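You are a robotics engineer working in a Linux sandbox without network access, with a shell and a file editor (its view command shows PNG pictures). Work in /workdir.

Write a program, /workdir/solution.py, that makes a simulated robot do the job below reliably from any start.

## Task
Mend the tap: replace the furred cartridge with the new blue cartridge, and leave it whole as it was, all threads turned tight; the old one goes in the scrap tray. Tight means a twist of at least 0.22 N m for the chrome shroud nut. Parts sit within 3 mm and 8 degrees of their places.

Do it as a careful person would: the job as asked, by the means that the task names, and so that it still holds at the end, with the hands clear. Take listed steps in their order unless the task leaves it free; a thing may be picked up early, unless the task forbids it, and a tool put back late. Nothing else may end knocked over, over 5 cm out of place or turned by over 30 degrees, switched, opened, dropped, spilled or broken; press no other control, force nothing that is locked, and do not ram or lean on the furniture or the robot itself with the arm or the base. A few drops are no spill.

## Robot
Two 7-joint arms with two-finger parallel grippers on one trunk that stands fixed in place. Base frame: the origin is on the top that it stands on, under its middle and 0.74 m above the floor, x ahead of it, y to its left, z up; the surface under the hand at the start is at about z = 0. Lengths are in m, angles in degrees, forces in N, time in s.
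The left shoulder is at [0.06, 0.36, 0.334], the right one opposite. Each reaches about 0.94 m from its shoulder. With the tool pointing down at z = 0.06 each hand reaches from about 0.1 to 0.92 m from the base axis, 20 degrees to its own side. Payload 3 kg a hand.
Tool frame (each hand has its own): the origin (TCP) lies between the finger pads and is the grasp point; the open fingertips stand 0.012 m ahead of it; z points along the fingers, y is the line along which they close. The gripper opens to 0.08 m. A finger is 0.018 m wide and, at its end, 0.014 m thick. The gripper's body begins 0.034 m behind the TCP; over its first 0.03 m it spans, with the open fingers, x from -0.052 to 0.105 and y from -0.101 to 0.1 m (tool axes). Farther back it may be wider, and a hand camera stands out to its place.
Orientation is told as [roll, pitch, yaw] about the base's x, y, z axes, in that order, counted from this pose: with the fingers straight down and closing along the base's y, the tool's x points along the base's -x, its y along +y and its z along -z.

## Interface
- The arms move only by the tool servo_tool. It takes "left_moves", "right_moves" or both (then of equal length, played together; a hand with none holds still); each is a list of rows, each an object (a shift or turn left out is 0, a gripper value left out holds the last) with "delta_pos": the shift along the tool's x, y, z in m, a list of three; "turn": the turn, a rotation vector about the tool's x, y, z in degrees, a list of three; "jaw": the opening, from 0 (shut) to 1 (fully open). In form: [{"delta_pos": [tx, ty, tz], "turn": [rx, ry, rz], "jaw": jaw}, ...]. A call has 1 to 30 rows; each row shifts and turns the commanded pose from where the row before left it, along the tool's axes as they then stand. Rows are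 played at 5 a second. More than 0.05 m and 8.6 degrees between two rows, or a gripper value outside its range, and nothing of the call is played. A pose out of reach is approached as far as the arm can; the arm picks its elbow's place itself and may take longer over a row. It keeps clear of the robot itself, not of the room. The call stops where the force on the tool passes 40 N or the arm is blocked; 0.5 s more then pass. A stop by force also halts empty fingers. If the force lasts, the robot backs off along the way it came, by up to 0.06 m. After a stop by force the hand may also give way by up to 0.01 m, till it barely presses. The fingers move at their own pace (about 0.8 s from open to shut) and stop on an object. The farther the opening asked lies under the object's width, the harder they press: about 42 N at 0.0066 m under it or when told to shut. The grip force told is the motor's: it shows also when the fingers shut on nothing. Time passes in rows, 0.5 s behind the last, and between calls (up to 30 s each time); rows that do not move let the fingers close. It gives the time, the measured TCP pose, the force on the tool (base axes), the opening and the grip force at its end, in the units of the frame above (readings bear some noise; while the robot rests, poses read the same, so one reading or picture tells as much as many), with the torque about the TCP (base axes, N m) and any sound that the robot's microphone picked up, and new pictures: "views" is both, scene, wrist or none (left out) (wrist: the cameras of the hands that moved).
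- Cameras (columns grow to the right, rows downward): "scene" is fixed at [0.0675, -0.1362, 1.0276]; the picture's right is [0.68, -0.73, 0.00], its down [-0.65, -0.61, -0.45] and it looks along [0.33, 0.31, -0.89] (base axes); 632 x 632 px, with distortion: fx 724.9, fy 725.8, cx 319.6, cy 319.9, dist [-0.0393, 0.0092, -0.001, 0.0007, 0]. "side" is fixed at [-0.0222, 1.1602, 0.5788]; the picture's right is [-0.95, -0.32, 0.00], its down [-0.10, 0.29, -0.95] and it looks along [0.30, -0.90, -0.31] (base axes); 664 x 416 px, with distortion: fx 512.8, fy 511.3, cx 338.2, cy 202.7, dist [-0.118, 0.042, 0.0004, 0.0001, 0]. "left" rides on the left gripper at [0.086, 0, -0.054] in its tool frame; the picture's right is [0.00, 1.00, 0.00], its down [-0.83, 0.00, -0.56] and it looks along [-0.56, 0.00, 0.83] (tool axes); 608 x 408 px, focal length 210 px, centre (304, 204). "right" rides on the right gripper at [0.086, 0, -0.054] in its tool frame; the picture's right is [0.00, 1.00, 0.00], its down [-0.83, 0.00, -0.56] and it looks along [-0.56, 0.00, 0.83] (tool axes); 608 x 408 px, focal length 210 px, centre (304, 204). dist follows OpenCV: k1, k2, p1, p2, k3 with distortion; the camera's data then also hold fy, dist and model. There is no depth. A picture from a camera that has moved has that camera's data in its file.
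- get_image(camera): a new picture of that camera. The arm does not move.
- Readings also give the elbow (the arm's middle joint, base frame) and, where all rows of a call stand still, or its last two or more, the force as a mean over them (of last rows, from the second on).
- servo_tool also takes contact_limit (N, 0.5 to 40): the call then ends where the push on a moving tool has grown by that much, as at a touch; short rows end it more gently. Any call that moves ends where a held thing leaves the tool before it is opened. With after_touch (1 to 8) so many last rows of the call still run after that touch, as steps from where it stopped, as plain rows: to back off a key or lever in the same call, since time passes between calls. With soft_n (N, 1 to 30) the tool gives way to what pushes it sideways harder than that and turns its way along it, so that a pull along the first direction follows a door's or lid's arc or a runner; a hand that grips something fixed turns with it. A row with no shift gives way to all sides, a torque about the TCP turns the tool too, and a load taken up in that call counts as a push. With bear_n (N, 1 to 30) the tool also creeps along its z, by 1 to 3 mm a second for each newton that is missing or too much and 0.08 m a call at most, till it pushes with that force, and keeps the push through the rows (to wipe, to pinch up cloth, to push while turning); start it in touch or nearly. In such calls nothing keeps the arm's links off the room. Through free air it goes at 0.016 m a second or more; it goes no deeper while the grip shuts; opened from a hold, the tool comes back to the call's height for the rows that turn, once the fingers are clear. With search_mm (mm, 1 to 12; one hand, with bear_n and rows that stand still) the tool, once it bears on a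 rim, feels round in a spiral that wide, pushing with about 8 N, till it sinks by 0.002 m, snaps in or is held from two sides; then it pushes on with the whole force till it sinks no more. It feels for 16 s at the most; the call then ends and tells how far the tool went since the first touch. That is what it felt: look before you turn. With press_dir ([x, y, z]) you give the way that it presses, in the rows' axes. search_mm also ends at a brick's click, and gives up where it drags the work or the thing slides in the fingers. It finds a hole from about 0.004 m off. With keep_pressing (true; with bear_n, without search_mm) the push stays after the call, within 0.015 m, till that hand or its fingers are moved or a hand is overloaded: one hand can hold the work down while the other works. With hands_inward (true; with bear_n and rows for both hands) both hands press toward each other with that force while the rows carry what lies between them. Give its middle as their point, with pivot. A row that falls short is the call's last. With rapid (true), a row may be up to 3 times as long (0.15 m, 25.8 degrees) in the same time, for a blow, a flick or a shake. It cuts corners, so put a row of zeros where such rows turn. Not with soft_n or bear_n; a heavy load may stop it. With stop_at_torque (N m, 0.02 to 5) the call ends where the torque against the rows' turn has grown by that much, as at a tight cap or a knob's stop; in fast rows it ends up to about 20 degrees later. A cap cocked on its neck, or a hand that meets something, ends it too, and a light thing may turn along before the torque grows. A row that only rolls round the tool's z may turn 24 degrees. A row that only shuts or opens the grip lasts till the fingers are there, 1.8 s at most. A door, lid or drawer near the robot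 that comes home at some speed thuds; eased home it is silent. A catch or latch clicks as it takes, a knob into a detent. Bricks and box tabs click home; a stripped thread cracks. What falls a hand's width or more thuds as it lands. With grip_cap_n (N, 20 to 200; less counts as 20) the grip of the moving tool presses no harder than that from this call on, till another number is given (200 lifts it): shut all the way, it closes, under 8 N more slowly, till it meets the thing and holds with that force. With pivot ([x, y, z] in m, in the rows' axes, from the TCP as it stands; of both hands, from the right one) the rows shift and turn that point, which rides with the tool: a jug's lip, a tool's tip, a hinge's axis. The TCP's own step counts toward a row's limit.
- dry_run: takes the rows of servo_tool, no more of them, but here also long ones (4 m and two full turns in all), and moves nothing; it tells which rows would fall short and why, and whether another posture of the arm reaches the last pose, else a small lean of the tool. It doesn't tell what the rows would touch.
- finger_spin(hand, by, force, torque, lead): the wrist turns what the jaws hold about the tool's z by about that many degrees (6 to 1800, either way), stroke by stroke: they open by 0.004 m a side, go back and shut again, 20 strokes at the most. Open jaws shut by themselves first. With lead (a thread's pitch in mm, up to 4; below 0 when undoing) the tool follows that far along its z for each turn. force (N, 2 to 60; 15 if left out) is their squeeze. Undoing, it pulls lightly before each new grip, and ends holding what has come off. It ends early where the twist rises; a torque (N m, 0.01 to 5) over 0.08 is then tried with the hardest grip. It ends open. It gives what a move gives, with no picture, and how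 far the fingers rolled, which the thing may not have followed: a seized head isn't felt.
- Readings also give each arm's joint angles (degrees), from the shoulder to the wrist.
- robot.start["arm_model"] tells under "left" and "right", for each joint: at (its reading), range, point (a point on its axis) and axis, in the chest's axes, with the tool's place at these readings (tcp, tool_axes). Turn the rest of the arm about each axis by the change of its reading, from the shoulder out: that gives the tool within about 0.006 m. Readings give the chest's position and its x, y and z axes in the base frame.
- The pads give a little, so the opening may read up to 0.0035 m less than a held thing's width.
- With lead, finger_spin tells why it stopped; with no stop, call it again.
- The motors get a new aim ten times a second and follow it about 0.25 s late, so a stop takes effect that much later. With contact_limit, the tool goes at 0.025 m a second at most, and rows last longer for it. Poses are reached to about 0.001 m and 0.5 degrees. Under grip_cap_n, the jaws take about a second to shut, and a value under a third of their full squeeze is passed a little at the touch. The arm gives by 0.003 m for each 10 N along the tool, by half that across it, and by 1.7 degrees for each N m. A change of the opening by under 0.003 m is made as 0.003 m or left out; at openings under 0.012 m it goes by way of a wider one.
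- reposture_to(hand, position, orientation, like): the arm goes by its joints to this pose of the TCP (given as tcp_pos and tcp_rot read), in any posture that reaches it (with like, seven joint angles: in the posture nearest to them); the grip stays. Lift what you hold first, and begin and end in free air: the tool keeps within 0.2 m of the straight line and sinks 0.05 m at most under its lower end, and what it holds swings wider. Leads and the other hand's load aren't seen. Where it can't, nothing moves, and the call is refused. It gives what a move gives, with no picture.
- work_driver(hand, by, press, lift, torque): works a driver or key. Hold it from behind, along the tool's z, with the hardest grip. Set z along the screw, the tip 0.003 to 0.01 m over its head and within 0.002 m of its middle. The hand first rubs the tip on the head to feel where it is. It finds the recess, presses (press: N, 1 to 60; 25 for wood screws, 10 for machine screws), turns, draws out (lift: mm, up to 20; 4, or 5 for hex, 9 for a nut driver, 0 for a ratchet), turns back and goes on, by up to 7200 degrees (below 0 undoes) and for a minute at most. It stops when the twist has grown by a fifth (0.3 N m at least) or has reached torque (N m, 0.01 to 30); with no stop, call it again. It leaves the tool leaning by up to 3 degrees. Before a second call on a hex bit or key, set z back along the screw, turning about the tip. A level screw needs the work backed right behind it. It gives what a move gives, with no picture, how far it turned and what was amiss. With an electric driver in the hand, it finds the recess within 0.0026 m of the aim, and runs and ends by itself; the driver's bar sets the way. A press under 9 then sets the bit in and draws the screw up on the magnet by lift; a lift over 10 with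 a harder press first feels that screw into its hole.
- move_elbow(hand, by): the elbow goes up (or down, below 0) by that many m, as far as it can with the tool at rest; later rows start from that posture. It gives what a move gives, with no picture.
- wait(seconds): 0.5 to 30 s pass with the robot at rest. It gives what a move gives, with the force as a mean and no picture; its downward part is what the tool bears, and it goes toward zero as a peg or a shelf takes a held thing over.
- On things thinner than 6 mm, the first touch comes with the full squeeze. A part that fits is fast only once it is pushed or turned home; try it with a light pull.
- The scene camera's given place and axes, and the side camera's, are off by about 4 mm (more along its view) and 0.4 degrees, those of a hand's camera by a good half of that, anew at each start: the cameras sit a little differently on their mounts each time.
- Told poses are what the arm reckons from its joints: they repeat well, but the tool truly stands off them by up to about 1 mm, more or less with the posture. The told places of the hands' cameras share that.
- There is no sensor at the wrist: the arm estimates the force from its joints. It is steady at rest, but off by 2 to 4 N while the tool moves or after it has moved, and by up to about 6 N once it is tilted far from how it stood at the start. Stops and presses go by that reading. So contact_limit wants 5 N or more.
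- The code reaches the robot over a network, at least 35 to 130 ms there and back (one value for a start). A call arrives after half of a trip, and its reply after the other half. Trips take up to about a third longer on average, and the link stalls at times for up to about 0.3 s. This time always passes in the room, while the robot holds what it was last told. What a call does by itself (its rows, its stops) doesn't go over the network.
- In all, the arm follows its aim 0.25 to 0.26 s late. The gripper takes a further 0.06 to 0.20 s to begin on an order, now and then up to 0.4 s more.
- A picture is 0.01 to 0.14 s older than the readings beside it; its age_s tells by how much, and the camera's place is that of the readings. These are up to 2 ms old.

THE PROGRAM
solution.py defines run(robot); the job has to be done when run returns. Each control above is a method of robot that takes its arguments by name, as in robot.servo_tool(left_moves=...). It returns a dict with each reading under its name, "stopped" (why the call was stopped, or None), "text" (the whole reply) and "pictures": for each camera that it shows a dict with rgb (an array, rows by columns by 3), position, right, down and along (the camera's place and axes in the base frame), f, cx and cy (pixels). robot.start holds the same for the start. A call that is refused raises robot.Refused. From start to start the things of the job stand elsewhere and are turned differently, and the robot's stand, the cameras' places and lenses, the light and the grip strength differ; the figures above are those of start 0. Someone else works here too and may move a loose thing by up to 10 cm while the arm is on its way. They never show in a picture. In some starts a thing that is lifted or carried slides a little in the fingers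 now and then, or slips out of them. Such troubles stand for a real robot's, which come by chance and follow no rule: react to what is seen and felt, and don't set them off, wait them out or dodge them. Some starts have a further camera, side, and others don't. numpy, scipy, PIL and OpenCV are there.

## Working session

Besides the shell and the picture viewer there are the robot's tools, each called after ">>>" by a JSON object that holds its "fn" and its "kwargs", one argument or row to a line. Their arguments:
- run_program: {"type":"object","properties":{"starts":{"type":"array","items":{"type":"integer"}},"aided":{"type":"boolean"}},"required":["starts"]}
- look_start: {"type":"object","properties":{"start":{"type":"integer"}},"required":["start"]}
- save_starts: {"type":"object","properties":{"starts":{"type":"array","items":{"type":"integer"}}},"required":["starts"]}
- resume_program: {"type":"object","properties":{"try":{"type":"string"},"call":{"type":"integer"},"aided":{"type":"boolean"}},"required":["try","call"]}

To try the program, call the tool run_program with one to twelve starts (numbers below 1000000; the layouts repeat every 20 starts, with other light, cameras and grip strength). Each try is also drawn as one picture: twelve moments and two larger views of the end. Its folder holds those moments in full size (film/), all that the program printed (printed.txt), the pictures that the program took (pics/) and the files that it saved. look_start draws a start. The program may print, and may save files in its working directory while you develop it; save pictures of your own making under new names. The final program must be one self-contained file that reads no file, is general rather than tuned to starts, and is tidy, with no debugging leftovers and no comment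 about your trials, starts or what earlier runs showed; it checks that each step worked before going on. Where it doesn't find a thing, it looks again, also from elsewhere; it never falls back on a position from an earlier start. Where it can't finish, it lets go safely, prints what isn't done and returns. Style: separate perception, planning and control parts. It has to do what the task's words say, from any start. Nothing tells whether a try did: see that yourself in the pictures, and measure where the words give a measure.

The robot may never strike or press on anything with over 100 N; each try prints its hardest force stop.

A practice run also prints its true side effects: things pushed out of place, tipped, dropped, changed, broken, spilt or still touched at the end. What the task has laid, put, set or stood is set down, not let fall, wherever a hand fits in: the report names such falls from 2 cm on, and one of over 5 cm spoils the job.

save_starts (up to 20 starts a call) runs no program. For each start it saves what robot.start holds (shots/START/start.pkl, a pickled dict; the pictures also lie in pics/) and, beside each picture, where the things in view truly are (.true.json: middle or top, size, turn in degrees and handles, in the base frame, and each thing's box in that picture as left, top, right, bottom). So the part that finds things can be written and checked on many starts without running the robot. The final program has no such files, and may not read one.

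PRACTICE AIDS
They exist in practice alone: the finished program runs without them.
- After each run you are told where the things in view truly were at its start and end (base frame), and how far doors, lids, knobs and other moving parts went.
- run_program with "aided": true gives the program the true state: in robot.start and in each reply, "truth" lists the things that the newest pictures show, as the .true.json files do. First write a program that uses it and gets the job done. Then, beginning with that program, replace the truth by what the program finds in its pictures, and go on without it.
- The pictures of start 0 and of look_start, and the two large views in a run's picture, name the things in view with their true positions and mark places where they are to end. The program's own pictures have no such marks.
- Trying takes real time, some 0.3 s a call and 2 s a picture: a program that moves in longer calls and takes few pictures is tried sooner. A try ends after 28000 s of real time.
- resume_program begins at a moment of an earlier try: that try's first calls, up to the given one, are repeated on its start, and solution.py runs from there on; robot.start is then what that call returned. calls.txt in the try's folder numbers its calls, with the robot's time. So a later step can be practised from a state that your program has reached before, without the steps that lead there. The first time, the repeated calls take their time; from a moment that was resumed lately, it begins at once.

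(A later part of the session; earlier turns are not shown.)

View /workdir/runs/063_start251/film.png

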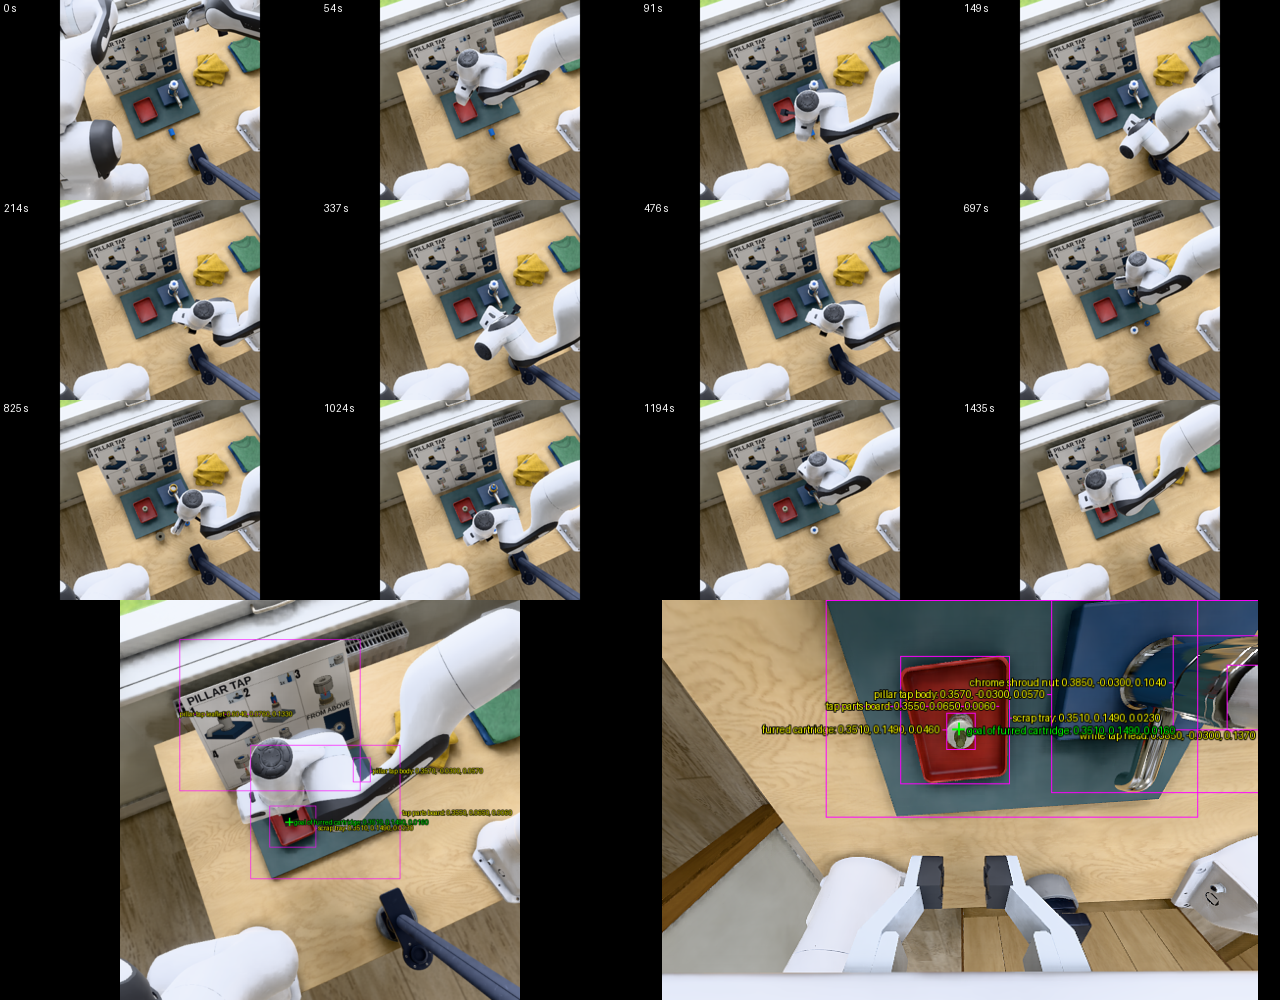

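```bash
cd /workdir; sed -n 1,330p runs/063_start251/calls.txt | awk '{printf "%s %s %s | ", $1,$2,$4; if (NR%6==0) print ""}'; echo; ls runs/063_start251/pics | head -120 | tr '\n' ' '
```

```text
1 1.6 servo_tool | 2 6.8 servo_tool | 3 8.7 reposture_to | 4 8.9 dry_run | 5 13.1 servo_tool | 6 13.2 get_image | 
7 13.4 dry_run | 8 17.4 servo_tool | 9 17.6 get_image | 10 17.8 dry_run | 11 22.0 servo_tool | 12 22.1 get_image | 
13 23.6 dry_run | 14 27.0 servo_tool | 15 27.1 get_image | 16 27.3 dry_run | 17 31.3 servo_tool | 18 31.4 get_image | 
19 31.6 dry_run | 20 35.9 servo_tool | 21 36.0 get_image | 22 36.2 dry_run | 23 40.2 servo_tool | 24 40.3 get_image | 
25 40.9 dry_run | 26 43.6 servo_tool | 27 43.7 get_image | 28 43.9 dry_run | 29 48.9 servo_tool | 30 49.0 get_image | 
31 49.2 dry_run | 32 54.2 servo_tool | 33 54.4 get_image | 34 59.0 servo_tool | 35 61.1 reposture_to | 36 61.3 dry_run | 
37 64.3 servo_tool | 38 64.4 get_image | 39 64.6 dry_run | 40 69.6 servo_tool | 41 69.7 get_image | 42 69.9 dry_run | 
43 75.0 servo_tool | 44 75.1 get_image | 45 78.0 dry_run | 46 81.0 servo_tool | 47 81.1 get_image | 48 81.3 dry_run | 
49 86.3 servo_tool | 50 86.5 get_image | 51 86.7 dry_run | 52 91.5 servo_tool | 53 91.6 get_image | 54 94.6 dry_run | 
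55 97.8 servo_tool | 56 98.0 get_image | 57 98.2 dry_run | 58 103.2 servo_tool | 59 103.3 get_image | 60 106.0 dry_run | 
61 107.2 servo_tool | 62 112.2 servo_tool | 63 112.4 get_image | 64 116.0 servo_tool | 65 117.2 servo_tool | 66 119.0 servo_tool | 
67 123.5 servo_tool | 68 126.5 servo_tool | 69 128.0 servo_tool | 70 129.4 servo_tool | 71 129.5 get_image | 72 129.9 dry_run | 
73 133.3 servo_tool | 74 133.4 get_image | 75 133.6 dry_run | 76 138.5 servo_tool | 77 138.6 get_image | 78 141.2 dry_run | 
79 145.3 servo_tool | 80 145.4 get_image | 81 148.7 servo_tool | 82 153.1 servo_tool | 83 154.1 servo_tool | 84 154.4 dry_run | 
85 157.8 servo_tool | 86 157.9 get_image | 87 158.1 dry_run | 88 162.9 servo_tool | 89 163.1 get_image | 90 166.7 servo_tool | 
91 167.0 dry_run | 92 169.2 servo_tool | 93 169.3 get_image | 94 169.5 dry_run | 95 174.5 servo_tool | 96 174.6 get_image | 
97 178.6 dry_run | 98 178.8 dry_run | 99 181.8 servo_tool | 100 182.0 get_image | 101 185.1 servo_tool | 102 189.5 servo_tool | 
103 189.8 dry_run | 104 192.2 servo_tool | 105 192.3 get_image | 106 192.5 dry_run | 107 197.5 servo_tool | 108 197.7 get_image | 
109 201.3 servo_tool | 110 201.6 dry_run | 111 203.8 servo_tool | 112 203.9 get_image | 113 204.1 dry_run | 114 208.9 servo_tool | 
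115 209.1 get_image | 116 213.7 dry_run | 117 213.8 dry_run | 118 213.9 dry_run | 119 216.6 servo_tool | 120 216.7 get_image | 
121 220.0 servo_tool | 122 224.4 servo_tool | 123 225.5 servo_tool | 124 225.7 dry_run | 125 228.7 servo_tool | 126 228.8 get_image | 
127 229.0 dry_run | 128 233.9 servo_tool | 129 234.0 get_image | 130 237.8 servo_tool | 131 238.0 dry_run | 132 240.2 servo_tool | 
133 240.3 get_image | 134 240.5 dry_run | 135 245.3 servo_tool | 136 245.5 get_image | 137 250.7 dry_run | 138 254.2 servo_tool | 
139 254.3 get_image | 140 257.9 servo_tool | 141 262.3 servo_tool | 142 262.5 dry_run | 143 265.8 servo_tool | 144 265.9 get_image | 
145 266.1 dry_run | 146 270.9 servo_tool | 147 271.0 get_image | 148 274.7 servo_tool | 149 275.0 dry_run | 150 277.2 servo_tool | 
151 277.3 get_image | 152 277.5 dry_run | 153 282.3 servo_tool | 154 282.5 get_image | 155 291.3 dry_run | 156 291.5 dry_run | 
157 292.5 servo_tool | 158 295.8 servo_tool | 159 295.9 get_image | 160 299.3 servo_tool | 161 300.3 servo_tool | 162 301.9 servo_tool | 
163 305.0 servo_tool | 164 308.2 servo_tool | 165 309.5 servo_tool | 166 311.1 servo_tool | 167 311.2 get_image | 168 311.6 dry_run | 
169 314.6 servo_tool | 170 314.7 get_image | 171 314.9 dry_run | 172 319.7 servo_tool | 173 319.8 get_image | 174 322.4 dry_run | 
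175 323.6 servo_tool | 176 327.9 servo_tool | 177 328.0 get_image | 178 331.4 servo_tool | 179 335.8 servo_tool | 180 336.8 servo_tool | 
181 337.1 dry_run | 182 340.1 servo_tool | 183 340.2 get_image | 184 340.4 dry_run | 185 345.2 servo_tool | 186 345.4 get_image | 
187 349.0 servo_tool | 188 349.3 dry_run | 189 351.5 servo_tool | 190 351.6 get_image | 191 351.8 dry_run | 192 356.6 servo_tool | 
193 356.8 get_image | 194 360.9 dry_run | 195 361.1 dry_run | 196 363.6 servo_tool | 197 363.7 get_image | 198 366.8 servo_tool | 
199 371.2 servo_tool | 200 371.5 dry_run | 201 374.5 servo_tool | 202 374.6 get_image | 203 374.8 dry_run | 204 379.7 servo_tool | 
205 379.8 get_image | 206 383.4 servo_tool | 207 383.7 dry_run | 208 385.9 servo_tool | 209 386.0 get_image | 210 386.2 dry_run | 
211 391.1 servo_tool | 212 391.2 get_image | 213 396.1 dry_run | 214 396.3 dry_run | 215 399.6 servo_tool | 216 399.7 get_image | 
217 402.9 servo_tool | 218 407.3 servo_tool | 219 408.4 servo_tool | 220 408.6 dry_run | 221 411.6 servo_tool | 222 411.8 get_image | 
223 412.0 dry_run | 224 416.8 servo_tool | 225 416.9 get_image | 226 420.7 servo_tool | 227 421.0 dry_run | 228 423.2 servo_tool | 
229 423.3 get_image | 230 423.5 dry_run | 231 428.3 servo_tool | 232 428.5 get_image | 233 433.9 dry_run | 234 437.4 servo_tool | 
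235 437.5 get_image | 236 441.0 servo_tool | 237 445.5 servo_tool | 238 446.5 servo_tool | 239 446.7 dry_run | 240 449.3 servo_tool | 
241 449.4 get_image | 242 449.6 dry_run | 243 454.7 servo_tool | 244 454.8 get_image | 245 458.6 servo_tool | 246 458.9 dry_run | 
247 461.1 servo_tool | 248 461.2 get_image | 249 461.4 dry_run | 250 466.6 servo_tool | 251 466.7 get_image | 252 476.3 dry_run | 
253 476.4 dry_run | 254 476.6 dry_run | 255 476.7 dry_run | 256 477.9 servo_tool | 257 480.4 servo_tool | 258 480.5 get_image | 
259 483.9 servo_tool | 260 485.1 servo_tool | 261 486.8 servo_tool | 262 490.4 servo_tool | 263 493.6 servo_tool | 264 494.6 servo_tool | 
265 496.2 servo_tool | 266 496.4 get_image | 267 496.7 dry_run | 268 499.9 servo_tool | 269 500.1 get_image | 270 500.3 dry_run | 
271 505.1 servo_tool | 272 505.2 get_image | 273 507.8 dry_run | 274 507.9 dry_run | 275 508.1 dry_run | 276 508.2 dry_run | 
277 509.4 servo_tool | 278 516.1 servo_tool | 279 518.9 servo_tool | 280 519.0 get_image | 281 522.3 servo_tool | 282 526.8 servo_tool | 
283 527.8 servo_tool | 284 528.0 dry_run | 285 532.8 servo_tool | 286 533.0 get_image | 287 533.2 dry_run | 288 538.2 servo_tool | 
289 538.3 get_image | 290 542.1 servo_tool | 291 542.3 dry_run | 292 544.5 servo_tool | 293 544.7 get_image | 294 544.9 dry_run | 
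295 549.9 servo_tool | 296 550.0 get_image | 297 552.9 dry_run | 298 557.2 servo_tool | 299 557.3 get_image | 300 560.7 servo_tool | 
301 561.9 servo_tool | 302 563.7 servo_tool | 303 569.2 servo_tool | 304 572.3 servo_tool | 305 573.3 servo_tool | 306 574.7 servo_tool | 
307 574.8 get_image | 308 575.2 dry_run | 309 577.8 servo_tool | 310 578.0 get_image | 311 578.1 dry_run | 312 583.2 servo_tool | 
313 583.3 get_image | 314 585.3 dry_run | 315 585.5 dry_run | 316 589.1 servo_tool | 317 589.2 get_image | 318 589.5 dry_run | 
319 593.5 servo_tool | 320 593.6 get_image | 321 593.8 dry_run | 322 598.0 servo_tool | 323 598.1 get_image | 324 598.6 dry_run | 
325 601.8 servo_tool | 326 601.9 get_image | 327 602.1 dry_run | 328 608.8 servo_tool | 329 608.9 get_image | 330 610.6 servo_tool | 

000_left.json 000_left.png 000_right.json 000_right.png 000_scene.json 000_scene.png 000_side.json 000_side.png 008_right.json 008_right.png 011_right.json 011_right.png 015_right.json 015_right.png 018_right.json 018_right.png 022_right.json 022_right.png 026_right.json 026_right.png 029_right.json 029_right.png 033_right.json 033_right.png 037_right.json 037_right.png 041_right.json 041_right.png 047_right.json 047_right.png 051_right.json 051_right.png 055_right.json 055_right.png 059_right.json 059_right.png 063_right.json 063_right.png 067_right.json 067_right.png 071_right.json 071_right.png 075_right.json 075_right.png 080_right.json 080_right.png 090_right.json 090_right.png 094_right.json 094_right.png 097_right.json 097_right.png 101_right.json 101_right.png 109_right.json 109_right.png 112_right.json 112_right.png 117_right.json 117_right.png 120_right.json 120_right.png 125_right.json 125_right.png 131_right.json 131_right.png 134_right.json 134_right.png 139_right.json 139_right.png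 142_right.json 142_right.png 148_right.json 148_right.png 155_right.json 155_right.png 158_right.json 158_right.png 163_right.json 163_right.png 166_right.json 166_right.png 170_right.json 170_right.png 176_right.json 176_right.png 179_right.json 179_right.png 183_right.json 183_right.png 187_right.json 187_right.png 192_right.json 192_right.png 201_right.json 201_right.png 204_right.json 204_right.png 208_right.json 208_right.png 212_right.json 212_right.png 219_right.json 219_right.png 222_right.json 222_right.png 226_right.json 226_right.png 230_right.json 230_right.png 234_right.json 234_right.png 239_right.json 239_right.png 243_right.json 243_right.png 247_right.json 247_right.png 250_right.json 250_right.png 
```

```bash
cd /workdir; cat dev/p2_planning.py
```

```text
# ======================================================================
# Planning
# ======================================================================

FULL_OPENING, RAKE_OPENING = 0.08, 0.066
FINGER_TIP = 0.012                        # ahead of the TCP
CAMERA_BACK, CAMERA_UP = 0.086, 0.054     # of the camera from the TCP, with the hand straight down
OWN_SHOULDER, OTHER_SHOULDER = np.array([0.06, -0.36, 0.334]), np.array([0.06, 0.36, 0.334])
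TILT_RANGE = (-40, 62)                    # at which the fingers get near the table before the hand's body
EASY_TILTS = (-25, 35)
SEARCH_REACH = 0.13
PARKING_GAP = 0.075                       # between the middles of parts that are set down
NUT_LOBE = 360 / NUT.lobes
GRASP_TILTS = (0, 8, -8, 15, -15, 23, -23, 30, -30, 38, -38, 45, 52, 56)
SKEWS = (90, 20, -20, 70, -70, 35, -35, 55, -55)
CARTRIDGE_ENDS = (-0.024, 0.022, 0.029)   # its foot, and two places on its spindle
SPINDLE_WIDTH = 0.0095


def attitude(yaw, tilt):
    """The tool's axes: straight down, with the wrist leaning by tilt toward the heading yaw."""
    return Rotation.from_euler("ZY", [yaw, 180 + tilt], degrees=True).as_matrix()


@dataclass(frozen=True)
class Stance:
    """A pose of the hand. Its yaw isn't wrapped, so it also tells how far the wrist is wound."""
    at: np.ndarray
    yaw: float
    tilt: float = 0.0

    @property
    def axes(self):
        return attitude(self.yaw, self.tilt)

    def shifted(self, by):
        return replace(self, at=self.at + by)

    def at_height(self, z):
        return replace(self, at=at_height(self.at, z))

    def like(self, other):
        return apart(self.at, other.at) < 0.01 and np.hypot(self.yaw - other.yaw, self.tilt - other.tilt) < 14

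    def toward(self, other, share):
        return Stance(self.at + share * (other.at - self.at), self.yaw + share * (other.yaw - self.yaw),
                      self.tilt + share * (other.tilt - self.tilt))


@dataclass(frozen=True)
class Hold:
    """How a part sits in the hand: its middle and the way its top points, in the tool's axes."""
    part: Part
    offset: np.ndarray
    axis: np.ndarray

    @classmethod
    def of(cls, part, pose, stance):
        axis = pose.axis @ stance.axes
        if abs(axis[1]) < 0.26:             # so nearly along the pads that they pull it straight
            axis = unit(axis * [1, 0, 1])
        return cls(part, (pose.centre - stance.at) @ stance.axes * [1, 0, 1], axis)

    @classmethod
    def from_above(cls, part):
        return cls(part, part.grip * UP, -UP)

    @property
    def askew(self):
        return self.axis[1] != 0

    @property
    def lean(self):
        """How far its top leans toward the hand's yaw, with the hand straight down."""
        return np.degrees(np.arctan2(-self.axis[0], -self.axis[2]))

    @property
    def width(self):
        tips = np.array([[-0.009, 0, FINGER_TIP], [0.009, 0, FINGER_TIP]])
        by_spindle = ((tips - self.offset) @ self.axis).min() > self.part.drums[0][1]
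        return SPINDLE_WIDTH if by_spindle else self.part.width(self.axis, NORTH)

    @property
    def opening(self):
        """The opening of the fingers that passes round it."""
        return round(min(self.width + 0.018, FULL_OPENING), 3)

    def fits(self, width):
        """Whether fingers that shut to this width have the part in this way."""
        return width > 0.02 if self.askew else abs(width - self.width) < 0.004

    def pose(self, stance):
        return Pose(stance.at + stance.axes @ self.offset, stance.axes @ self.axis)

    def below_hand(self, yaw, tilt):
        """From the TCP to the point under the part's middle on which it would rest."""
        pose = self.pose(Stance(np.zeros(3), yaw, tilt))
        return pose.centre - self.part.extent(pose.axis) * UP

    def settled(self, stance):
        """The pose into which the part rocks when it is let go in that stance."""
        pose = self.pose(stance)
        level, rest = unit(at_height(pose.axis, 0.0)), np.radians(90 * round(pose.lean / 90))
        axis = np.sin(rest) * level + np.cos(rest) * UP
        before, after = self.part.extent(pose.axis), self.part.extent(axis)
        rolled = (rest - np.radians(pose.lean)) * (before + after) / 2
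        return Pose(pose.centre + rolled * level + (after - before) * UP, axis)


def mid_yaw(p):
    """The hand's yaw at p with the wrist in the middle of its range."""
    return heading(p - OWN_SHOULDER) + 45


def unwound(yaw, p):
    return mid_yaw(p) + wrap(yaw - mid_yaw(p))


def grip_yaw(part, pose, views, turn=0.0):
    """The hand's yaw about that far from the middle of its range; on the nut, two lobes then face the pads."""
    yaw = mid_yaw(pose.centre) + turn
    return yaw + wrap(lobe_yaw(NUT, views, pose) - yaw, NUT_LOBE) if part is NUT else yaw


def reach_margin(at, yaw, tilt):
    """Roughly how far the hand is within its reach; the robot's dry run has the last word."""
    back = np.sin(np.radians(tilt)) * direction(yaw) + np.cos(np.radians(tilt)) * UP
    wrist = at + 0.21 * back
    arm = wrist - OWN_SHOULDER
    along, across = (arm * back).sum(-1), np.linalg.norm(np.cross(arm, back), axis=-1)
    stretch, bend = np.hypot(across - 0.088, along), np.degrees(np.arctan2(across, -along))
    return np.min([0.715 - stretch, stretch - 0.21, (bend - 25) / 400, (154 - np.abs(yaw - mid_yaw(at))) / 400,
                   apart(wrist, OTHER_SHOULDER) - 0.2, apart(at, OTHER_SHOULDER) - 0.12,
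                   apart(wrist, np.zeros(3)) - 0.12, apart(at, np.zeros(3)) - 0.1], 0)


def varied(stances):
    """Of stances that are much alike, only the first."""
    given = set()
    for stance in stances:
        kind = (stance.at[0] // 0.035, stance.at[1] // 0.035, stance.yaw // 25)
        if kind not in given:
            given.add(kind)
            yield stance


@cache
def hand_points(opening):
    """Points on the fingers, the gripper's body, the camera and the wrist, in the tool's axes."""
    shell = [(0.007, -0.034), (0.02, -0.034), (0.022, -0.047), (0.023, -0.06), (0.027, -0.08), (0.031, -0.1),
             (0.031, -0.12)]
    body = [(side * x, y, z) for x, z in shell for side in (-1, 1) for y in np.linspace(-0.101, 0.101, 19)]
    fittings = [(-0.036, -0.045), (-0.052, -0.045), (-0.052, -0.068), (-0.052, -0.09), (0.045, -0.08), (0.06, -0.07),
                (0.075, -0.06), (0.086, -0.053), (0.097, -0.049), (0.107, -0.065), (0.1, -0.085)]
    body += [(x, y, z) for x, z in fittings for y in (-0.018, -0.006, 0.006, 0.018)]
    fingers = [(x, side * (opening / 2 + share * (0.014 + 0.9 * max(0, -0.004 - z))), z)
               for z in np.linspace(-0.034, FINGER_TIP, 7) for x in (-0.009, 0, 0.009)
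               for side in (-1, 1) for share in (0, 0.5, 1)]
    wrist = [0.08 * direction(a) + z * UP for a in np.arange(0.0, 360, 15) for z in np.arange(-0.28, -0.12, 0.03)]
    return np.array(body + fingers + wrist)


def clearance(heights, points):
    return (points[..., 2] - on_map(heights, points)).min(-1)


@dataclass
class Layout:
    """What is known of the work place."""
    board: Rectangle
    tray: Rectangle
    tap: np.ndarray
    plain: np.ndarray                               # the map's cells that show bare board or table
    stack: list                                     # what is on the tap, from below
    loose: dict = field(default_factory=dict)       # the other parts' poses

    @property
    def plate(self):
        return Rectangle(self.tap, self.board.yaw, PLATE_SIZE)

    @property
    def spout(self):
        return Rectangle(self.tap - SPOUT_SIZE[0] / 2 * direction(self.board.yaw), self.board.yaw, SPOUT_SIZE)

    @property
    def top(self):
        """How high the tap stands as it now is."""
        return max(part.seat + part.half for part in self.stack)

    def lift(self, part):
        self.loose.pop(part, None)
        if part in self.stack:
            self.stack.remove(part)

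    def lay(self, part, pose):
        self.lift(part)
        self.loose[part] = pose
        self.plain |= apart(MAP, pose.centre) < 0.05

    def mount(self, part):
        self.lift(part)
        self.stack.append(part)

    def set_aside(self, part):
        return part in self.loose and apart(self.loose[part].centre, self.tap) > 0.05

    def parts_near(self, point, reach):
        return [part for part, pose in self.loose.items() if apart(pose.centre, point) < reach]

    def in_tray(self, part):
        pose = self.loose.get(part)
        return pose is not None and self.tray.outside(pose.centre) < -0.015

    def behind(self, points):
        """How far the points lie beyond the board's far edge."""
        return self.board.local(points)[..., 0] - BOARD_SIZE[0] / 2

    def floor(self, points, margin=0.0):
        """The height on which a part would rest at these points, with every surface grown by the margin."""
        return np.max([(self.board.outside(points) < margin) * BOARD_TOP,
                       (self.tray.outside(points) < margin) * TRAY_FLOOR,
                       (self.plate.outside(points) < margin) * PLATE_TOP], 0)

    def heights(self, without=None, tray_filled=False):
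        """A map of how high the hand has to stay."""
        margin, top = 0.005, self.stack[-1]
        from_tray = self.tray.outside(MAP)
        behind = self.behind(MAP) - max([0.0] + [self.behind(pose.centre) + 0.012 for pose in self.loose.values()])
        solids = [(np.abs(from_tray + 0.003) < 0.003 + margin, TRAY_RIM),
                  ((from_tray < 0) & tray_filled, TRAY_FLOOR + 2 * OLD.half),
                  (self.spout.outside(MAP) < 0.003, SPOUT_TOP),
                  (apart(MAP, self.tap) < TAP_RADIUS + 0.002, top.seat + top.half),
                  (apart(MAP, self.tap) < 0.012, self.top),
                  (~self.plain & (self.board.outside(MAP) > 0), 0.06),           # cloth and other clutter
                  (behind > 0.005, np.clip(2.1 * behind, 0, 0.27))]              # the leaflet, behind all the parts
        for part, pose in self.loose.items():
            if part is not without:
                solids += [(apart(MAP, pose.centre + h * pose.axis) < radius + margin,
                            pose.centre[2] + h * pose.axis[2] + radius * np.hypot(*pose.axis[:2]))
                           for low, high, radius in part.drums for h in np.linspace(low, high, 3)]
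        return np.max([self.floor(MAP, margin)] + [where * (z + 0.003) for where, z in solids], 0)

    def resting_places(self, points):
        """The points with their floors; those near an edge come twice, once for each side."""
        low, high = self.floor(points, -0.006), self.floor(points, 0.006)
        return np.concatenate([points, points[high > low]]), np.concatenate([low, high[high > low]])

    def hiding_places(self, centre):
        """The resting places round that centre which no known thing takes up."""
        points = square_of_points(at_height(centre, 0.0), SEARCH_REACH, 0.005)
        free = (self.behind(points) < 0.04) & (apart(points, self.tap) > TAP_RADIUS + 0.008)
        for part, pose in self.loose.items():
            free &= apart(points, pose.centre) > part.radius + 0.008
        return self.resting_places(points[free])

    def search_centres(self, first):
        """That place, then others that cover the board and the table round it, the nearest first."""
        steps = grid([-0.16, 0.05], [-0.46, -0.23, 0.0, 0.23]) @ direction(self.board.yaw + np.array([0.0, 90.0]))
        return [first] + sorted(self.board.centre + steps, key=lambda centre: apart(centre, first))

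    def free_spots(self, part):
        """Places on bare board or table for the part; first those near the tap with room for the hand all round."""
        spots = MAP[::3, ::3]
        room = np.min([CELL * cv2.distanceTransform(self.plain.astype(np.uint8), cv2.DIST_L2, 5)[::3, ::3]]
                      + [thing.outside(spots) for thing in (self.tray, self.plate, self.spout)], 0)
        edge = self.board.outside(spots)
        good = (room > 0.04) & (np.abs(edge) > max(part.half, part.radius) + 0.005)
        good &= (edge < 0.22) & (self.behind(spots) < 0)
        for other, pose in self.loose.items():
            good &= (apart(spots, pose.centre) > PARKING_GAP) | (other is part)
        spots, room = at_height(spots[good], self.floor(spots[good])), room[good]
        ease = reach_margin(spots, mid_yaw(spots), 0.0)
        cost = apart(spots, self.tap) + 3 * np.maximum(0, 0.06 - ease) + 3 * np.maximum(0, 0.09 - room)
        return spots[np.argsort(cost)]


def plan_route(start, goal, heights, hold=None):
    """Up, across and down, no higher than needed to clear everything on the way."""
    points = hand_points(0.08)
    if hold is not None:
        size = max(hold.part.radius, hold.part.half * np.hypot(*hold.axis[:2]))
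        points = np.vstack([points, grid([-size, 0, size], [-size, 0, size], [hold.offset[2] + hold.part.half])])
    level = 0.0
    for share in np.linspace(0, 1, 40):
        stance = start.toward(goal, share).at_height(0.0)
        swept = points @ stance.axes.T + stance.at
        level = max(level, 0.025 - clearance(heights, swept), 0.1 - swept[:, 2].min())
    return [start.at_height(max(level, start.at[2])), goal.at_height(max(level, goal.at[2])), goal]


def plan_looks(point, height, yaw, heights):
    """Stances at that height from which the camera has a clear view of the point, the best near that yaw first."""
    options = []
    for at in square_of_points(at_height(point, height), 0.16, 0.02):
        for turn in np.arange(-150.0, 151, 30):
            eye = at - CAMERA_BACK * direction(yaw + turn) + CAMERA_UP * UP
            ahead, aside = direction(yaw + turn + np.array([0, 90])) @ (point - eye) / (eye[2] - point[2])
            if 0.12 < ahead < 0.72 and abs(aside) < 0.7:
                cramp = 10 * max(0.0, 0.28 - apart(at, OTHER_SHOULDER))
                options.append((np.hypot(ahead - 0.45, aside) + abs(turn) / 150 + cramp, at, yaw + turn, eye))
    for _, at, turned, eye in sorted(options, key=lambda option: option[0]):
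        stance = Stance(at, unwound(turned, at))
        sight = point + np.linspace(0, 1, 30)[:, None] * (eye - point)
        sight = sight[apart(sight, point) > 0.04]
        if (reach_margin(at, stance.yaw, 0.0) > 0.01 and (not len(sight) or clearance(heights, sight) > 0)
                and clearance(heights, hand_points(0.08) @ stance.axes.T + at) > 0.015):
            yield stance


def grip_height(part, pose, tilt, skew):
    """Where along the part's axis the fingers take it best."""
    low, high = part.drums[0][:2]
    if skew:
        return 0.0 if abs(skew) > 60 else (low + high) / 2
    if pose.lean < 10 and tilt == 0:
        return part.grip
    return low + 0.007 if pose.lean > 135 else high - 0.009


def plan_grasps(part, pose, heights, yaw, tilts=GRASP_TILTS, skew=0, along=0.0, short=0.0):
    """Stances that take the part, the least tilted and nearest to that yaw first.

    A part that lies is taken across its body, or that far askew to it, or that far along its axis.
    The fingers may stop short of that point.
    """
    if abs(pose.axis[2]) > 0.985:
        yaws = yaw + np.arange(0.0, 360, NUT_LOBE if part is NUT else 10)
    else:
        yaws = heading(pose.axis) + skew + np.array([0.0, 180])
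    hand = hand_points(Hold.of(part, pose, Stance(pose.centre + along * pose.axis, yaws[0])).opening)
    yaws = sorted(unwound(yaws, pose.centre), key=lambda turned: abs(turned - yaw))
    for tilt in tilts:
        point = pose.centre + (along or grip_height(part, pose, tilt, skew)) * pose.axis
        options = []
        for turned in yaws:
            stance = Stance(point + short * np.sin(np.radians(tilt)) * direction(turned), turned, tilt)
            rise = max(0.0, 0.002 - clearance(heights, hand @ stance.axes.T + stance.at))
            margin = reach_margin(stance.at, turned, tilt)
            if rise < 0.007 and margin > 0:
                options.append((rise > 0.002, -min(margin, 0.04), len(options), stance.shifted(rise * UP)))
        yield from varied(option[-1] for option in sorted(options))


def plan_any_grasps(part, pose, heights, yaw):
    """Grasps that at least get the part away from where it is: a few of each kind, the surest kinds first."""
    kinds = [{}]
    if abs(pose.axis[2]) < 0.5:
        kinds += [{"along": along} for along in CARTRIDGE_ENDS if part in (OLD, NEW)]
        kinds += [{"skew": skew} for skew in SKEWS]
    for short, kind in product((0.0, 0.011), kinds):
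        yield from islice(plan_grasps(part, pose, heights, yaw, short=short, **kind), 3 if kind else 8)


def plan_set_downs(hold, tilt, spots, heights, yaw):
    """Stances with that tilt that rest the held part on one of the spots, in the order of the spots."""
    options = []
    for turn in np.arange(-180.0, 180, 15):
        at = spots - hold.below_hand(yaw + turn, tilt)
        turned = unwound(yaw + turn, at)
        hand = hand_points(hold.opening) @ attitude(yaw + turn, tilt).T
        margin = reach_margin(at, turned, tilt)
        good = np.flatnonzero(margin > 0.005)
        good = good[clearance(heights, at[good, None] + hand) > 0.0005]
        options += [(i + abs(turn) / 5 + 2000 * max(0, 0.04 - margin[i]), Stance(at[i], turned[i], tilt)) for i in good]
    return varied(stance for _, stance in sorted(options, key=lambda option: option[0]))


def resting_tilts(hold):
    """The leans in which the held part can come to rest, the nearest to upright first, and the hand's tilt for each.

    Let go at under half the angle that tips it over, a part rocks the rest of the way, which spares a hard tilt.
    """
    tipping = np.degrees(np.arctan2(hold.part.radius, hold.part.half))
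    options = []
    for lean in (0, 90, -90, 180):
        exact, slack = wrap(lean - hold.lean), (90 - tipping if abs(lean) == 90 else tipping) / 2
        options.append((abs(lean), float(np.clip(np.clip(exact, *EASY_TILTS), exact - slack, exact + slack))))
    return [(lean, tilt) for lean, tilt in options if TILT_RANGE[0] <= tilt <= TILT_RANGE[1]]


def grasp_from_above(part, pose, heights, yaw):
    return next(plan_grasps(part, pose, heights, yaw, tilts=[0]), None)


def righting_grasp(part, pose, heights, yaw):
    """A grasp by which the part can be brought nearer to upright; or None."""
    return next((grasp for grasp in plan_grasps(part, pose, heights, yaw)
                 if reach_margin(grasp.at, grasp.yaw, grasp.tilt) > 0.02
                 for lean, tilt in resting_tilts(Hold.of(part, pose, grasp))
                 if lean < pose.lean - 45 and -35 < tilt < 50), None)


def plan_parking(hold, tilt, layout, yaw, next_grasp=grasp_from_above):
    """Stances that rest the held part on a free spot, each with the grasp by which the job can go on from there."""
    heights = layout.heights(without=hold.part, tray_filled=OLD in layout.stack)
    for stance in plan_set_downs(hold, tilt, layout.free_spots(hold.part), heights, yaw):
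        grasp = next_grasp(hold.part, hold.settled(stance), heights, stance.yaw)
        if grasp:
            yield stance, grasp


def plan_moves(part, pose, layout, yaw):
    """Grasps, each with its set-downs, that bring an awkward part nearer to upright, else to a better place."""
    heights = layout.heights(without=part)
    options = {}
    for grasp in plan_grasps(part, pose, heights, yaw):
        for lean, tilt in resting_tilts(Hold.of(part, pose, grasp)):
            strain = max(grasp.tilt, -1.5 * grasp.tilt, tilt, -1.5 * tilt)
            options.setdefault((lean, round(strain), round(tilt)), []).append(grasp)
    for rank, grasp in enumerate(islice(plan_any_grasps(part, pose, heights, yaw), 24)):
        options[90 * round(pose.lean / 90), 100 + rank, grasp.tilt] = [grasp]
    aims = [(0, grasp_from_above)] + list(product((90, 180), (righting_grasp, grasp_from_above)))
    for (wanted, next_grasp), ((lean, _, tilt), grasps) in product(aims, sorted(options.items())):
        for grasp in grasps[:3] if lean == wanted < pose.lean + 45 else ():
            yield grasp, plan_parking(Hold.of(part, pose, grasp), tilt, layout, grasp.yaw, next_grasp)


def plan_rakes(part, pose, layout):
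    """Pairs of stances between which a fingertip pushes a cramped part free, each with the part's new pose."""
    heights = layout.heights(without=part)
    body = pose.centre + np.mean(part.drums[0][:2]) * pose.axis
    rim = body + (part.radius - 0.003) * direction(np.arange(0, 360, 30))
    top = min(pose.centre[2] + part.extent(-pose.axis), body[2] + part.radius)
    for length, way in grid([0.04, 0.06, 0.09], np.arange(0, 360, 10)):
        path = np.linspace(0, length, 8)[:, None] * direction(way)
        blocked = (on_map(heights, rim + path[:, None]) > layout.floor(pose.centre) + 0.005).sum(1)
        freed = replace(pose, centre=pose.centre + path[-1] - (RAKE_OPENING / 2 - part.radius) * direction(way))
        if blocked[-1] or blocked.max() > blocked[0] or not any(plan_grasps(part, freed, heights, 0.0)):
            continue
        for depth, tilt, side in grid([0.012, 0.006], [0, 20, -20, 35, 50], [-90, 90]):
            hand = hand_points(RAKE_OPENING) @ attitude(way + side, tilt).T
            at = at_height(body, top - depth) - hand[hand[:, 2] < hand[:, 2].min() + 1e-4].mean(0)
            start = Stance(at, unwound(way + side, at), tilt)
            if clearance(heights, at + hand + path[:, None]).min() > 0 < reach_margin(at + path, start.yaw, tilt).min():
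                yield start, start.shifted(path[-1]), freed


def plan_scrapping(hold, layout):
    """Stances that rest the held part in the tray: in its middle and untipped if that is in reach."""
    heights = layout.heights(without=hold.part)
    spots = square_of_points(at_height(layout.tray.centre, TRAY_FLOOR), 0.04, 0.01)
    spots = spots[np.argsort(apart(spots, layout.tray.centre))]
    for lean, tilt in sorted(resting_tilts(hold), key=lambda option: abs(option[1]))[:1]:
        inside = spots[layout.tray.outside(spots) < -(hold.part.half + 0.009 if abs(lean) == 90 else 0.028)]
        for tip in (0, 15, -15, 30, -30):
            yield from islice(plan_set_downs(hold, tilt + tip, inside, heights, mid_yaw(layout.tray.centre)), 8)
```

```bash
cd /workdir; cat dev/p3_control.py | sed -n 1,420p
```

```text
# ======================================================================
# Control
# ======================================================================

HOVER = 0.06                              # over a grasp, where the hand takes a last look
SURVEY_HEIGHT, SAFE_HEIGHT = 0.38, 0.2
LEFT_REST = Stance(np.array([0.33, 0.82, 0.45]), 50.0)
LEFT_POSTURE = (20, 0, -80, 90, 0, 90, 0)     # which turns the shoulder's housing out of the right hand's way
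TIGHT = 0.5                               # N m as the arm reads it, which covers that reading's error
ATTEMPTS = 10
MOST_ROWS = 30                            # in one call
NUT_HOLD = Hold.from_above(NUT)
GOES_ON = {BORE: (OLD, NEW), OLD: (NUT,), NEW: (NUT,), NUT: (HEAD,), HEAD: ()}


class Mishap(Exception):
    """A step went wrong; another attempt may do better."""


class NoView(Mishap):
    """The hand's camera can't be brought to see a place."""


class Cramped(Mishap):
    """The hand can't get at a part where it is."""


class Arm:
    """Moves one hand, and notices when it loses what it holds."""

    def __init__(self, robot, side):
        self.robot, self.side, self.reply = robot, side, robot.start
        self.opening = FULL_OPENING
        self.hold = None
        self.barred = []            # stances that were tried in vain
        self.resync()

    def read(self, name):
        return np.array(self.reply[f"{self.side}_{name}"])

    @property
    def axes(self):
        return Rotation.from_euler("xyz", self.read("tcp_rot"), degrees=True).as_matrix() @ attitude(0, 0)

    @property
    def stance(self):
        at, (x, y, z) = self.read("tcp_pos"), self.axes.T
        return Stance(at, unwound(heading(y) - 90, at), np.degrees(np.arctan2(x[2], -z[2])))

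    @property
    def height(self):
        return float(self.read("tcp_pos")[2])

    def resync(self):
        """Rows count from the pose last commanded; after a stop that is the measured one."""
        self.aim, self.aim_axes = self.stance, self.axes
        self.doubt = 1.0            # how much of the next error counts as an error of the aim

    def servo(self, rows, **options):
        """Play the rows; tells whether they ran to their end."""
        for first in range(0, len(rows), MOST_ROWS):
            try:
                self.reply = self.robot.servo_tool(**{f"{self.side}_moves": rows[first:first + MOST_ROWS]}, **options)
            except self.robot.Refused as refusal:
                self.resync()
                raise Mishap(f"a move was refused ({refusal})") from refusal
            if self.hold and (self.read("width") < 0.004 or "left the tool" in self.reply["text"]):
                part, self.hold = self.hold.part, None
                self.resync()
                raise Mishap(f"the {part.name} slipped out of the fingers")
            if self.reply["stopped"] or "out of reach" in self.reply["text"]:
                self.resync()
                return False
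        return True

    def rows(self, route, step, turn):
        """Rows from the commanded pose along the route, with a still one at each corner."""
        rows, start, at, axes = [], self.aim, self.aim.at, self.aim_axes
        for goal in route:
            count = int(max(np.linalg.norm(goal.at - start.at) / step,
                            np.hypot(goal.yaw - start.yaw, goal.tilt - start.tilt) / turn)) + 1
            for stance in (start.toward(goal, (i + 1) / count) for i in range(count)):
                rows.append({"delta_pos": ((stance.at - at) @ axes).tolist(),
                             "turn": Rotation.from_matrix(axes.T @ stance.axes).as_rotvec(degrees=True).tolist()})
                at, axes = stance.at, stance.axes
            rows.append({})
            start = goal
        return rows

    def go(self, *route, step=0.03, **options):
        """Move in straight lines through these stances; tells whether the hand got there."""
        if not self.servo(self.rows(route, step, 7.5), **options):
            return False
        self.aim = route[-1].toward(self.stance, self.doubt)
        self.aim_axes = self.aim.axes @ Rotation.from_rotvec(
            self.doubt * Rotation.from_matrix(self.aim.axes.T @ self.axes).as_rotvec()).as_matrix()
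        self.doubt = 0.3
        return True

    def reach_round(self, part, stance):
        """Lower the open fingers gently round the part."""
        if not self.go(stance, step=0.005, contact_limit=10):
            self.barred.append(stance)
            raise Mishap(f"the fingers met something on their way to the {part.name}")

    def rise(self, z, step=0.02):
        if self.aim.at[2] < z and not self.go(self.aim.at_height(z), step=step) and self.reply["stopped"]:
            raise Mishap("the hand can't rise")

    def roll(self, by, rise=0.0, step=20.0, **options):
        """Turn the upright hand about its own axis; tells whether it turned all the way."""
        count = int(np.ceil(abs(by) / step))
        if not self.servo([{"turn": [0, 0, -by / count], "delta_pos": [0, 0, -rise / count]}] * count, **options):
            return False
        self.aim = Stance(self.aim.at + rise * UP, self.aim.yaw + by, self.aim.tilt)
        self.aim_axes = self.aim_axes @ Rotation.from_euler("z", -by, degrees=True).as_matrix()
        return True

    def rock(self, touch):
        """Press lightly down from that stance, and tip the hand to and fro."""
        for tip in (0, 9, -9, 0):
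            self.go(replace(touch.shifted(-0.005 * UP), tilt=touch.tilt + tip), step=0.004)

    def reposture(self, like):
        """Take the posture nearest to these joint angles; the hand ends where it is."""
        with suppress(self.robot.Refused):
            self.reply = self.robot.reposture_to(
                hand=self.side, position=self.read("tcp_pos").tolist(), orientation=self.read("tcp_rot").tolist(),
                like=[float(angle) for angle in like])
            self.resync()

    def straighten(self):
        """The elbow drifts aside as the hand goes to and fro; bring it back on top, high over everything."""
        if self.hold is None and abs(self.read("joint angles")[2]) > 40:
            self.rise(SURVEY_HEIGHT, step=0.04)
            bearing = heading(self.aim.at - OWN_SHOULDER)
            self.reposture((bearing, 0, 0, 120, 0, 55, bearing - self.aim.yaw))

    def open(self, opening=None):
        """Let go: open the fingers that far, or as far as they were before they shut."""
        self.hold, self.opening = None, opening or self.opening
        if abs(self.read("width") - self.opening) > 0.003:
            self.servo([{"jaw": self.opening / FULL_OPENING}])

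    def shut_on(self, hold):
        """Shut the fingers, and check by their opening that they have the part in that way."""
        self.servo([{"jaw": 0.0}])
        if not hold.fits(self.read("width") + 0.001):
            raise Mishap(f"the fingers didn't get the {hold.part.name}")

    def pulls_free(self):
        """Whether what the fingers grip follows a light pull upward."""
        before = self.height
        return self.go(self.aim.shifted(0.003 * UP)) and self.height > before + 0.002

    def route(self, goals, heights):
        route = [self.aim]
        for goal in goals:
            route += plan_route(route[-1], goal, heights, self.hold)
        return route[1:]

    def reaches(self, goals, heights):
        """Whether the arm can go to these stances, one after the other."""
        if any(goal.like(stance) for goal in goals for stance in self.barred):
            return False
        route = self.route(goals, heights)
        versions = ([row for row in self.rows(route, 0.02 * size, 12.0 * size) if row] for size in range(1, 30))
        rows = next(rows for rows in versions if len(rows) <= MOST_ROWS)
        try:
            return "every row is in reach" in self.robot.dry_run(**{f"{self.side}_moves": rows})["text"]
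        except self.robot.Refused:
            return False

    def first_in_reach(self, goals, heights):
        return next((goal for goal in islice(goals, 30) if self.reaches([goal], heights)), None)

    def travel(self, goal, heights):
        """Go to the stance over everything in the way, and settle there."""
        route = self.route([goal], heights)
        for _ in range(2):
            if not self.go(*route):
                raise Mishap("the hand was stopped on its way")
            twist = Rotation.from_matrix(goal.axes.T @ self.axes).magnitude()
            if np.linalg.norm(self.stance.at - goal.at) < 0.0015 and twist < np.radians(1.0):
                return
            self.resync()
            route = [goal]

    def feel_down(self, z, beyond):
        """Sink until a touch that is expected at height z; tells whether there was one."""
        goal, last = self.aim.at_height(z - beyond), np.inf
        while not self.go(goal, step=0.0025, contact_limit=6):
            if not self.reply["stopped"]:
                raise Mishap("the hand can't reach down")
            if self.height < z + 0.002 or last - self.height < 0.001:
                return True
            last = self.height
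        return False


class Lookout:
    """Takes the hand's camera to where it is needed, and keeps the layout up to date."""

    def __init__(self, arm):
        self.arm, self.mount, self.layout = arm, np.zeros(6), None
        self.swing = 0.0            # added to all viewing directions, to look from elsewhere
        self.mishap_at = None       # where the hand was when something last went wrong

    def view(self, rows=ROWS_ABOVE_FINGERS):
        side = self.arm.side
        return View(self.arm.robot.get_image(camera=side)["pictures"][side], self.mount, rows)

    def look_at(self, point, height, turns):
        """Views of the point, with the hand at that height and turned that far from the middle of its range."""
        heights = self.layout.heights() if self.layout else np.zeros(MAP.shape[:2])
        yaws = sorted(unwound(mid_yaw(point) + self.swing + np.array(turns, float), point))
        views = []
        self.arm.straighten()
        for yaw in yaws if self.arm.aim.yaw < np.mean(yaws) else yaws[::-1]:
            stance = self.arm.first_in_reach(plan_looks(point, height, yaw, heights), heights)
            if stance:
                self.arm.travel(stance, heights)
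                views.append(self.view())
        if not views:
            raise NoView("there is no place to look from")
        return views

    def survey(self):
        """Look over the whole work place for the board, the tray and free room."""
        old = self.layout
        centre = old.board.centre if old else np.array([0.34, 0.1, 0.0])
        views = self.look_at(at_height(centre, BOARD_TOP), SURVEY_HEIGHT, (-105, -15, 75))
        board = find_rectangle(views, board_colour, BOARD_SIZE, BOARD_TOP)
        tray = find_rectangle(views, tray_colour, TRAY_SIZE, TRAY_RIM - 0.004)
        if board is None or tray is None:
            raise Mishap("the board and the tray aren't both to be seen")
        if old:
            old.board, old.tray, old.plain = board, tray, find_plain(views, board)
            for part, pose in list(old.loose.items()):
                if fit_again(part, views, pose, 0.006).score < LIKENESS / 2:
                    old.lift(part)
                else:
                    old.lay(part, pose)
        else:
            head = max((fit_on_tap(HEAD, [view], board.centre, 0.2) for view in views), key=lambda fit: fit.score)
            if head.score < LIKENESS:
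                raise Mishap("the tap isn't to be seen")
            self.layout = Layout(board, tray, at_height(head.centre, 0.0), find_plain(views, board),
                                 [BORE, OLD, NUT, HEAD])
        return views

    def get_bearings(self):
        """Find the tap and calibrate the camera on it; gives the heading of a lobe of its head."""
        views = self.survey()
        close = self.look_at(at_height(self.layout.tap, TAP_TOP), SAFE_HEIGHT, (-135, -45, 45, 135))
        self.mount, self.layout.tap = calibrate(views + close, self.layout.tap)
        return lobe_yaw(HEAD, close, Pose(at_height(self.layout.tap, HEAD.seat)))

    def tap_views(self, height=SAFE_HEIGHT):
        return self.look_at(at_height(self.layout.tap, self.layout.stack[-1].shoulder), height, (-90, 90))

    def sight_tap(self):
        """Check that the tap shows the part it should and take its place anew; gives the part's pose and the views."""
        layout, part = self.layout, self.layout.stack[-1]
        for height, reach in ((SAFE_HEIGHT, 0.01), (0.3, 0.11), (SAFE_HEIGHT, 0.01)):
            views = self.tap_views(height)
            pose = fit_on_tap(part, views, layout.tap, reach, np.arange(0, part.proud + 1e-4, 0.0015))
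            if pose.score > LIKENESS:
                layout.tap = at_height(pose.centre, 0.0)
                if height == SAFE_HEIGHT:
                    return pose, views
        raise Mishap(f"the {part.name} isn't to be seen on the tap")

    def sight_tray(self):
        views = self.look_at(at_height(self.layout.tray.centre, TRAY_RIM), SAFE_HEIGHT, (-45,))
        tray = find_rectangle(views, tray_colour, TRAY_SIZE, TRAY_RIM - 0.002)
        if tray is None:
            raise Mishap("the tray isn't where it was")
        self.layout.tray = tray

    def examine(self, part, near):
        """Look closely for the loose part near that place; gives the best fit and the views."""
        views = self.look_at(near, near[2] + 0.1, (-60, 60))
        places = self.layout.resting_places(square_of_points(near, 0.03, 0.003))
        fits = {kind: fit_loose(kind, views, *places, 5)[0] for kind in (HEAD, NUT, OLD, NEW)}
        pose, askew = fits[part], fit_askew(part, views, fits[part])
        if 0.6 * LIKENESS < pose.score < CERTAINTY:
            askew = max(askew, fit_perched(part, views, pose.centre + 0.008 * UP), key=lambda fit: fit.score)
        sunk = askew.centre[2] - part.extent(askew.axis) < self.layout.floor(askew.centre, -0.03) - 0.0035
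        if askew.score > max(pose.score, LIKENESS) + 0.08 and not sunk:
            pose = askew
        if any(fit.score > pose.score and apart(fit.centre, pose.centre) < 0.015 for fit in fits.values()):
            return replace(pose, score=0.0), views
        known = self.layout.loose.get(part)
        as_left = known and apart(known.centre, pose.centre) < 0.004 and known.axis @ pose.axis > 0.9
        return replace(pose, score=pose.score + (0.15 if as_left else 0.0)), views

    def examine_tap(self, part):
        """Look for a lost part on the tap, in its place or askew; gives the best fit and the views."""
        layout, views = self.layout, self.tap_views()
        if part in GOES_ON[layout.stack[-1]]:
            pose = fit_on_tap(part, views, layout.tap, 0.008, np.arange(0, 0.028, 0.002))
            if pose.score > LIKENESS:
                layout.mount(part)
                return pose, views
        pose = fit_perched(part, views, at_height(layout.tap, layout.stack[-1].shoulder + 0.02))
        return replace(pose, score=pose.score - 0.05), views       # the tap itself fits a little

    def search(self, part, centre):
        """Look round that centre for the part, then closely at the two likeliest places."""
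        views = self.look_at(at_height(centre, BOARD_TOP), SAFE_HEIGHT, (-120, 0, 120))
        tried = []
        for guess in fit_loose(part, views, *self.layout.hiding_places(centre), 16):
            if len(tried) < 2 and guess.score > 0.6 * LIKENESS and all(apart(guess.centre, p) > 0.025 for p in tried):
                tried.append(guess.centre)
                yield self.examine(part, guess.centre)

    def sightings(self, part):
        """Fits of the loose part with their views, from where it was last to all over the work place."""
        layout, known = self.layout, self.layout.loose.get(part)
        last_place = known.centre if known else layout.board.centre if self.mishap_at is None else self.mishap_at
        if known and apart(known.centre, layout.tap) > TAP_RADIUS:
            yield self.examine(part, known.centre)
        layout.lift(part)
        if apart(last_place, layout.tap) < 0.08:
            yield self.examine_tap(part)
        for centre in layout.search_centres(last_place):
            with suppress(NoView):
                yield from self.search(part, centre)
        yield self.examine_tap(part)

    def locate(self, part):
        """Find the part wherever it now is; gives its pose and the close views of it."""
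        if part in self.layout.stack:
            return self.sight_tap()
        finds = []
        for pose, views in self.sightings(part):
            if part in self.layout.stack:
                return pose, views
            finds.append((pose, views))
            if pose.score > CERTAINTY:
                break
        pose, views = max(finds, key=lambda find: find[0].score)
        if pose.score < LIKENESS:
            raise Mishap(f"the {part.name} isn't to be found")
        self.layout.lay(part, pose)
        return pose, views

    def review(self):
        """Look again for the parts near the last mishap, which may have been knocked."""
        for part in self.layout.parts_near(self.mishap_at, 0.12) if self.layout else ():
            self.locate(part)

    def clings(self, hold, view):
        """Whether the view shows the part that was let go on one of the open fingers rather than below them."""
        part, pose = hold.part, hold.pose(self.arm.stance)
        aside = (self.arm.opening - hold.width) / 2 * self.arm.axes[:, 1]
        hanging = max(fit_again(part, [view], replace(pose, centre=pose.centre + side * aside), 0.002).score
                      for side in (-1, 1))
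        return hanging > max(0.6 * LIKENESS, fit_again(part, [view], self.layout.loose[part], 0.015).score)


class Fitter:
    """The job, step by step. Each step starts from what it finds, so it can be tried again."""

    def __init__(self, robot):
        self.left, self.arm = Arm(robot, "left"), Arm(robot, "right")
        self.lookout = Lookout(self.arm)
        self.first_lobe = None                  # heading of a lobe of the head as it was found
        self.turned = defaultdict(float)        # how far each part has been turned since it was found

    @property
    def layout(self):
        return self.lookout.layout

    # ---- taking and setting down

    def take_loose(self, part, pose, views, grasp):
        arm, hold = self.arm, Hold.of(part, pose, grasp)
        arm.open(hold.opening)
        arm.travel(grasp.shifted(HOVER * UP), self.layout.heights())
        seen = find_again(part, views + [self.lookout.view(ALL_ROWS)], pose)
        if seen is None:
            arm.barred.append(grasp)
            raise Mishap(f"the {part.name} isn't where it was")
        arm.reach_round(part, grasp.shifted(seen.centre - pose.centre))
        arm.shut_on(hold)
        self.layout.lift(part)
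        arm.hold = Hold.of(part, seen, arm.stance)
        arm.rise(arm.height + 0.02, step=0.005)

    def take_from_tap(self, part, pose, views):
        arm, layout, hold = self.arm, self.layout, Hold.from_above(part)
        grasp = Stance(pose.centre + part.grip * UP, grip_yaw(part, pose, views, -90 if part is NUT else 0))
        arm.open(hold.opening)
        arm.travel(grasp.shifted(HOVER * UP), layout.heights())
        arm.reach_round(part, grasp)
        arm.shut_on(hold)
        if part is NUT and not (pose.centre[2] > NUT.seat + 0.003 and arm.pulls_free()):
            self.unscrew()
        layout.lift(part)
        arm.hold = hold
        if not arm.go(arm.aim.at_height(self.over_tap(part)), step=0.003):
            arm.open()
            raise Mishap(f"the {part.name} doesn't come off")

    def over_tap(self, part):
        """The height of the hand at which the held part is well clear of the tap."""
        return self.layout.top + part.half + part.grip + 0.02

    def set_down(self, stance):
        """Lower the held part until it touches and let go; tells whether it is then seen to rest there."""
        arm, hold = self.arm, self.arm.hold
        arm.travel(stance.shifted(0.025 * UP), self.layout.heights())
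        if not arm.feel_down(stance.at[2], 0.014) or arm.height > stance.at[2] + 0.018:
            raise Mishap(f"the {hold.part.name} doesn't come to rest there")
        pose, touch = hold.settled(stance), arm.aim
        hold = replace(hold, offset=(hold.pose(stance).centre - touch.at) @ touch.axes)
        arm.open()
        self.layout.lay(hold.part, pose)
```

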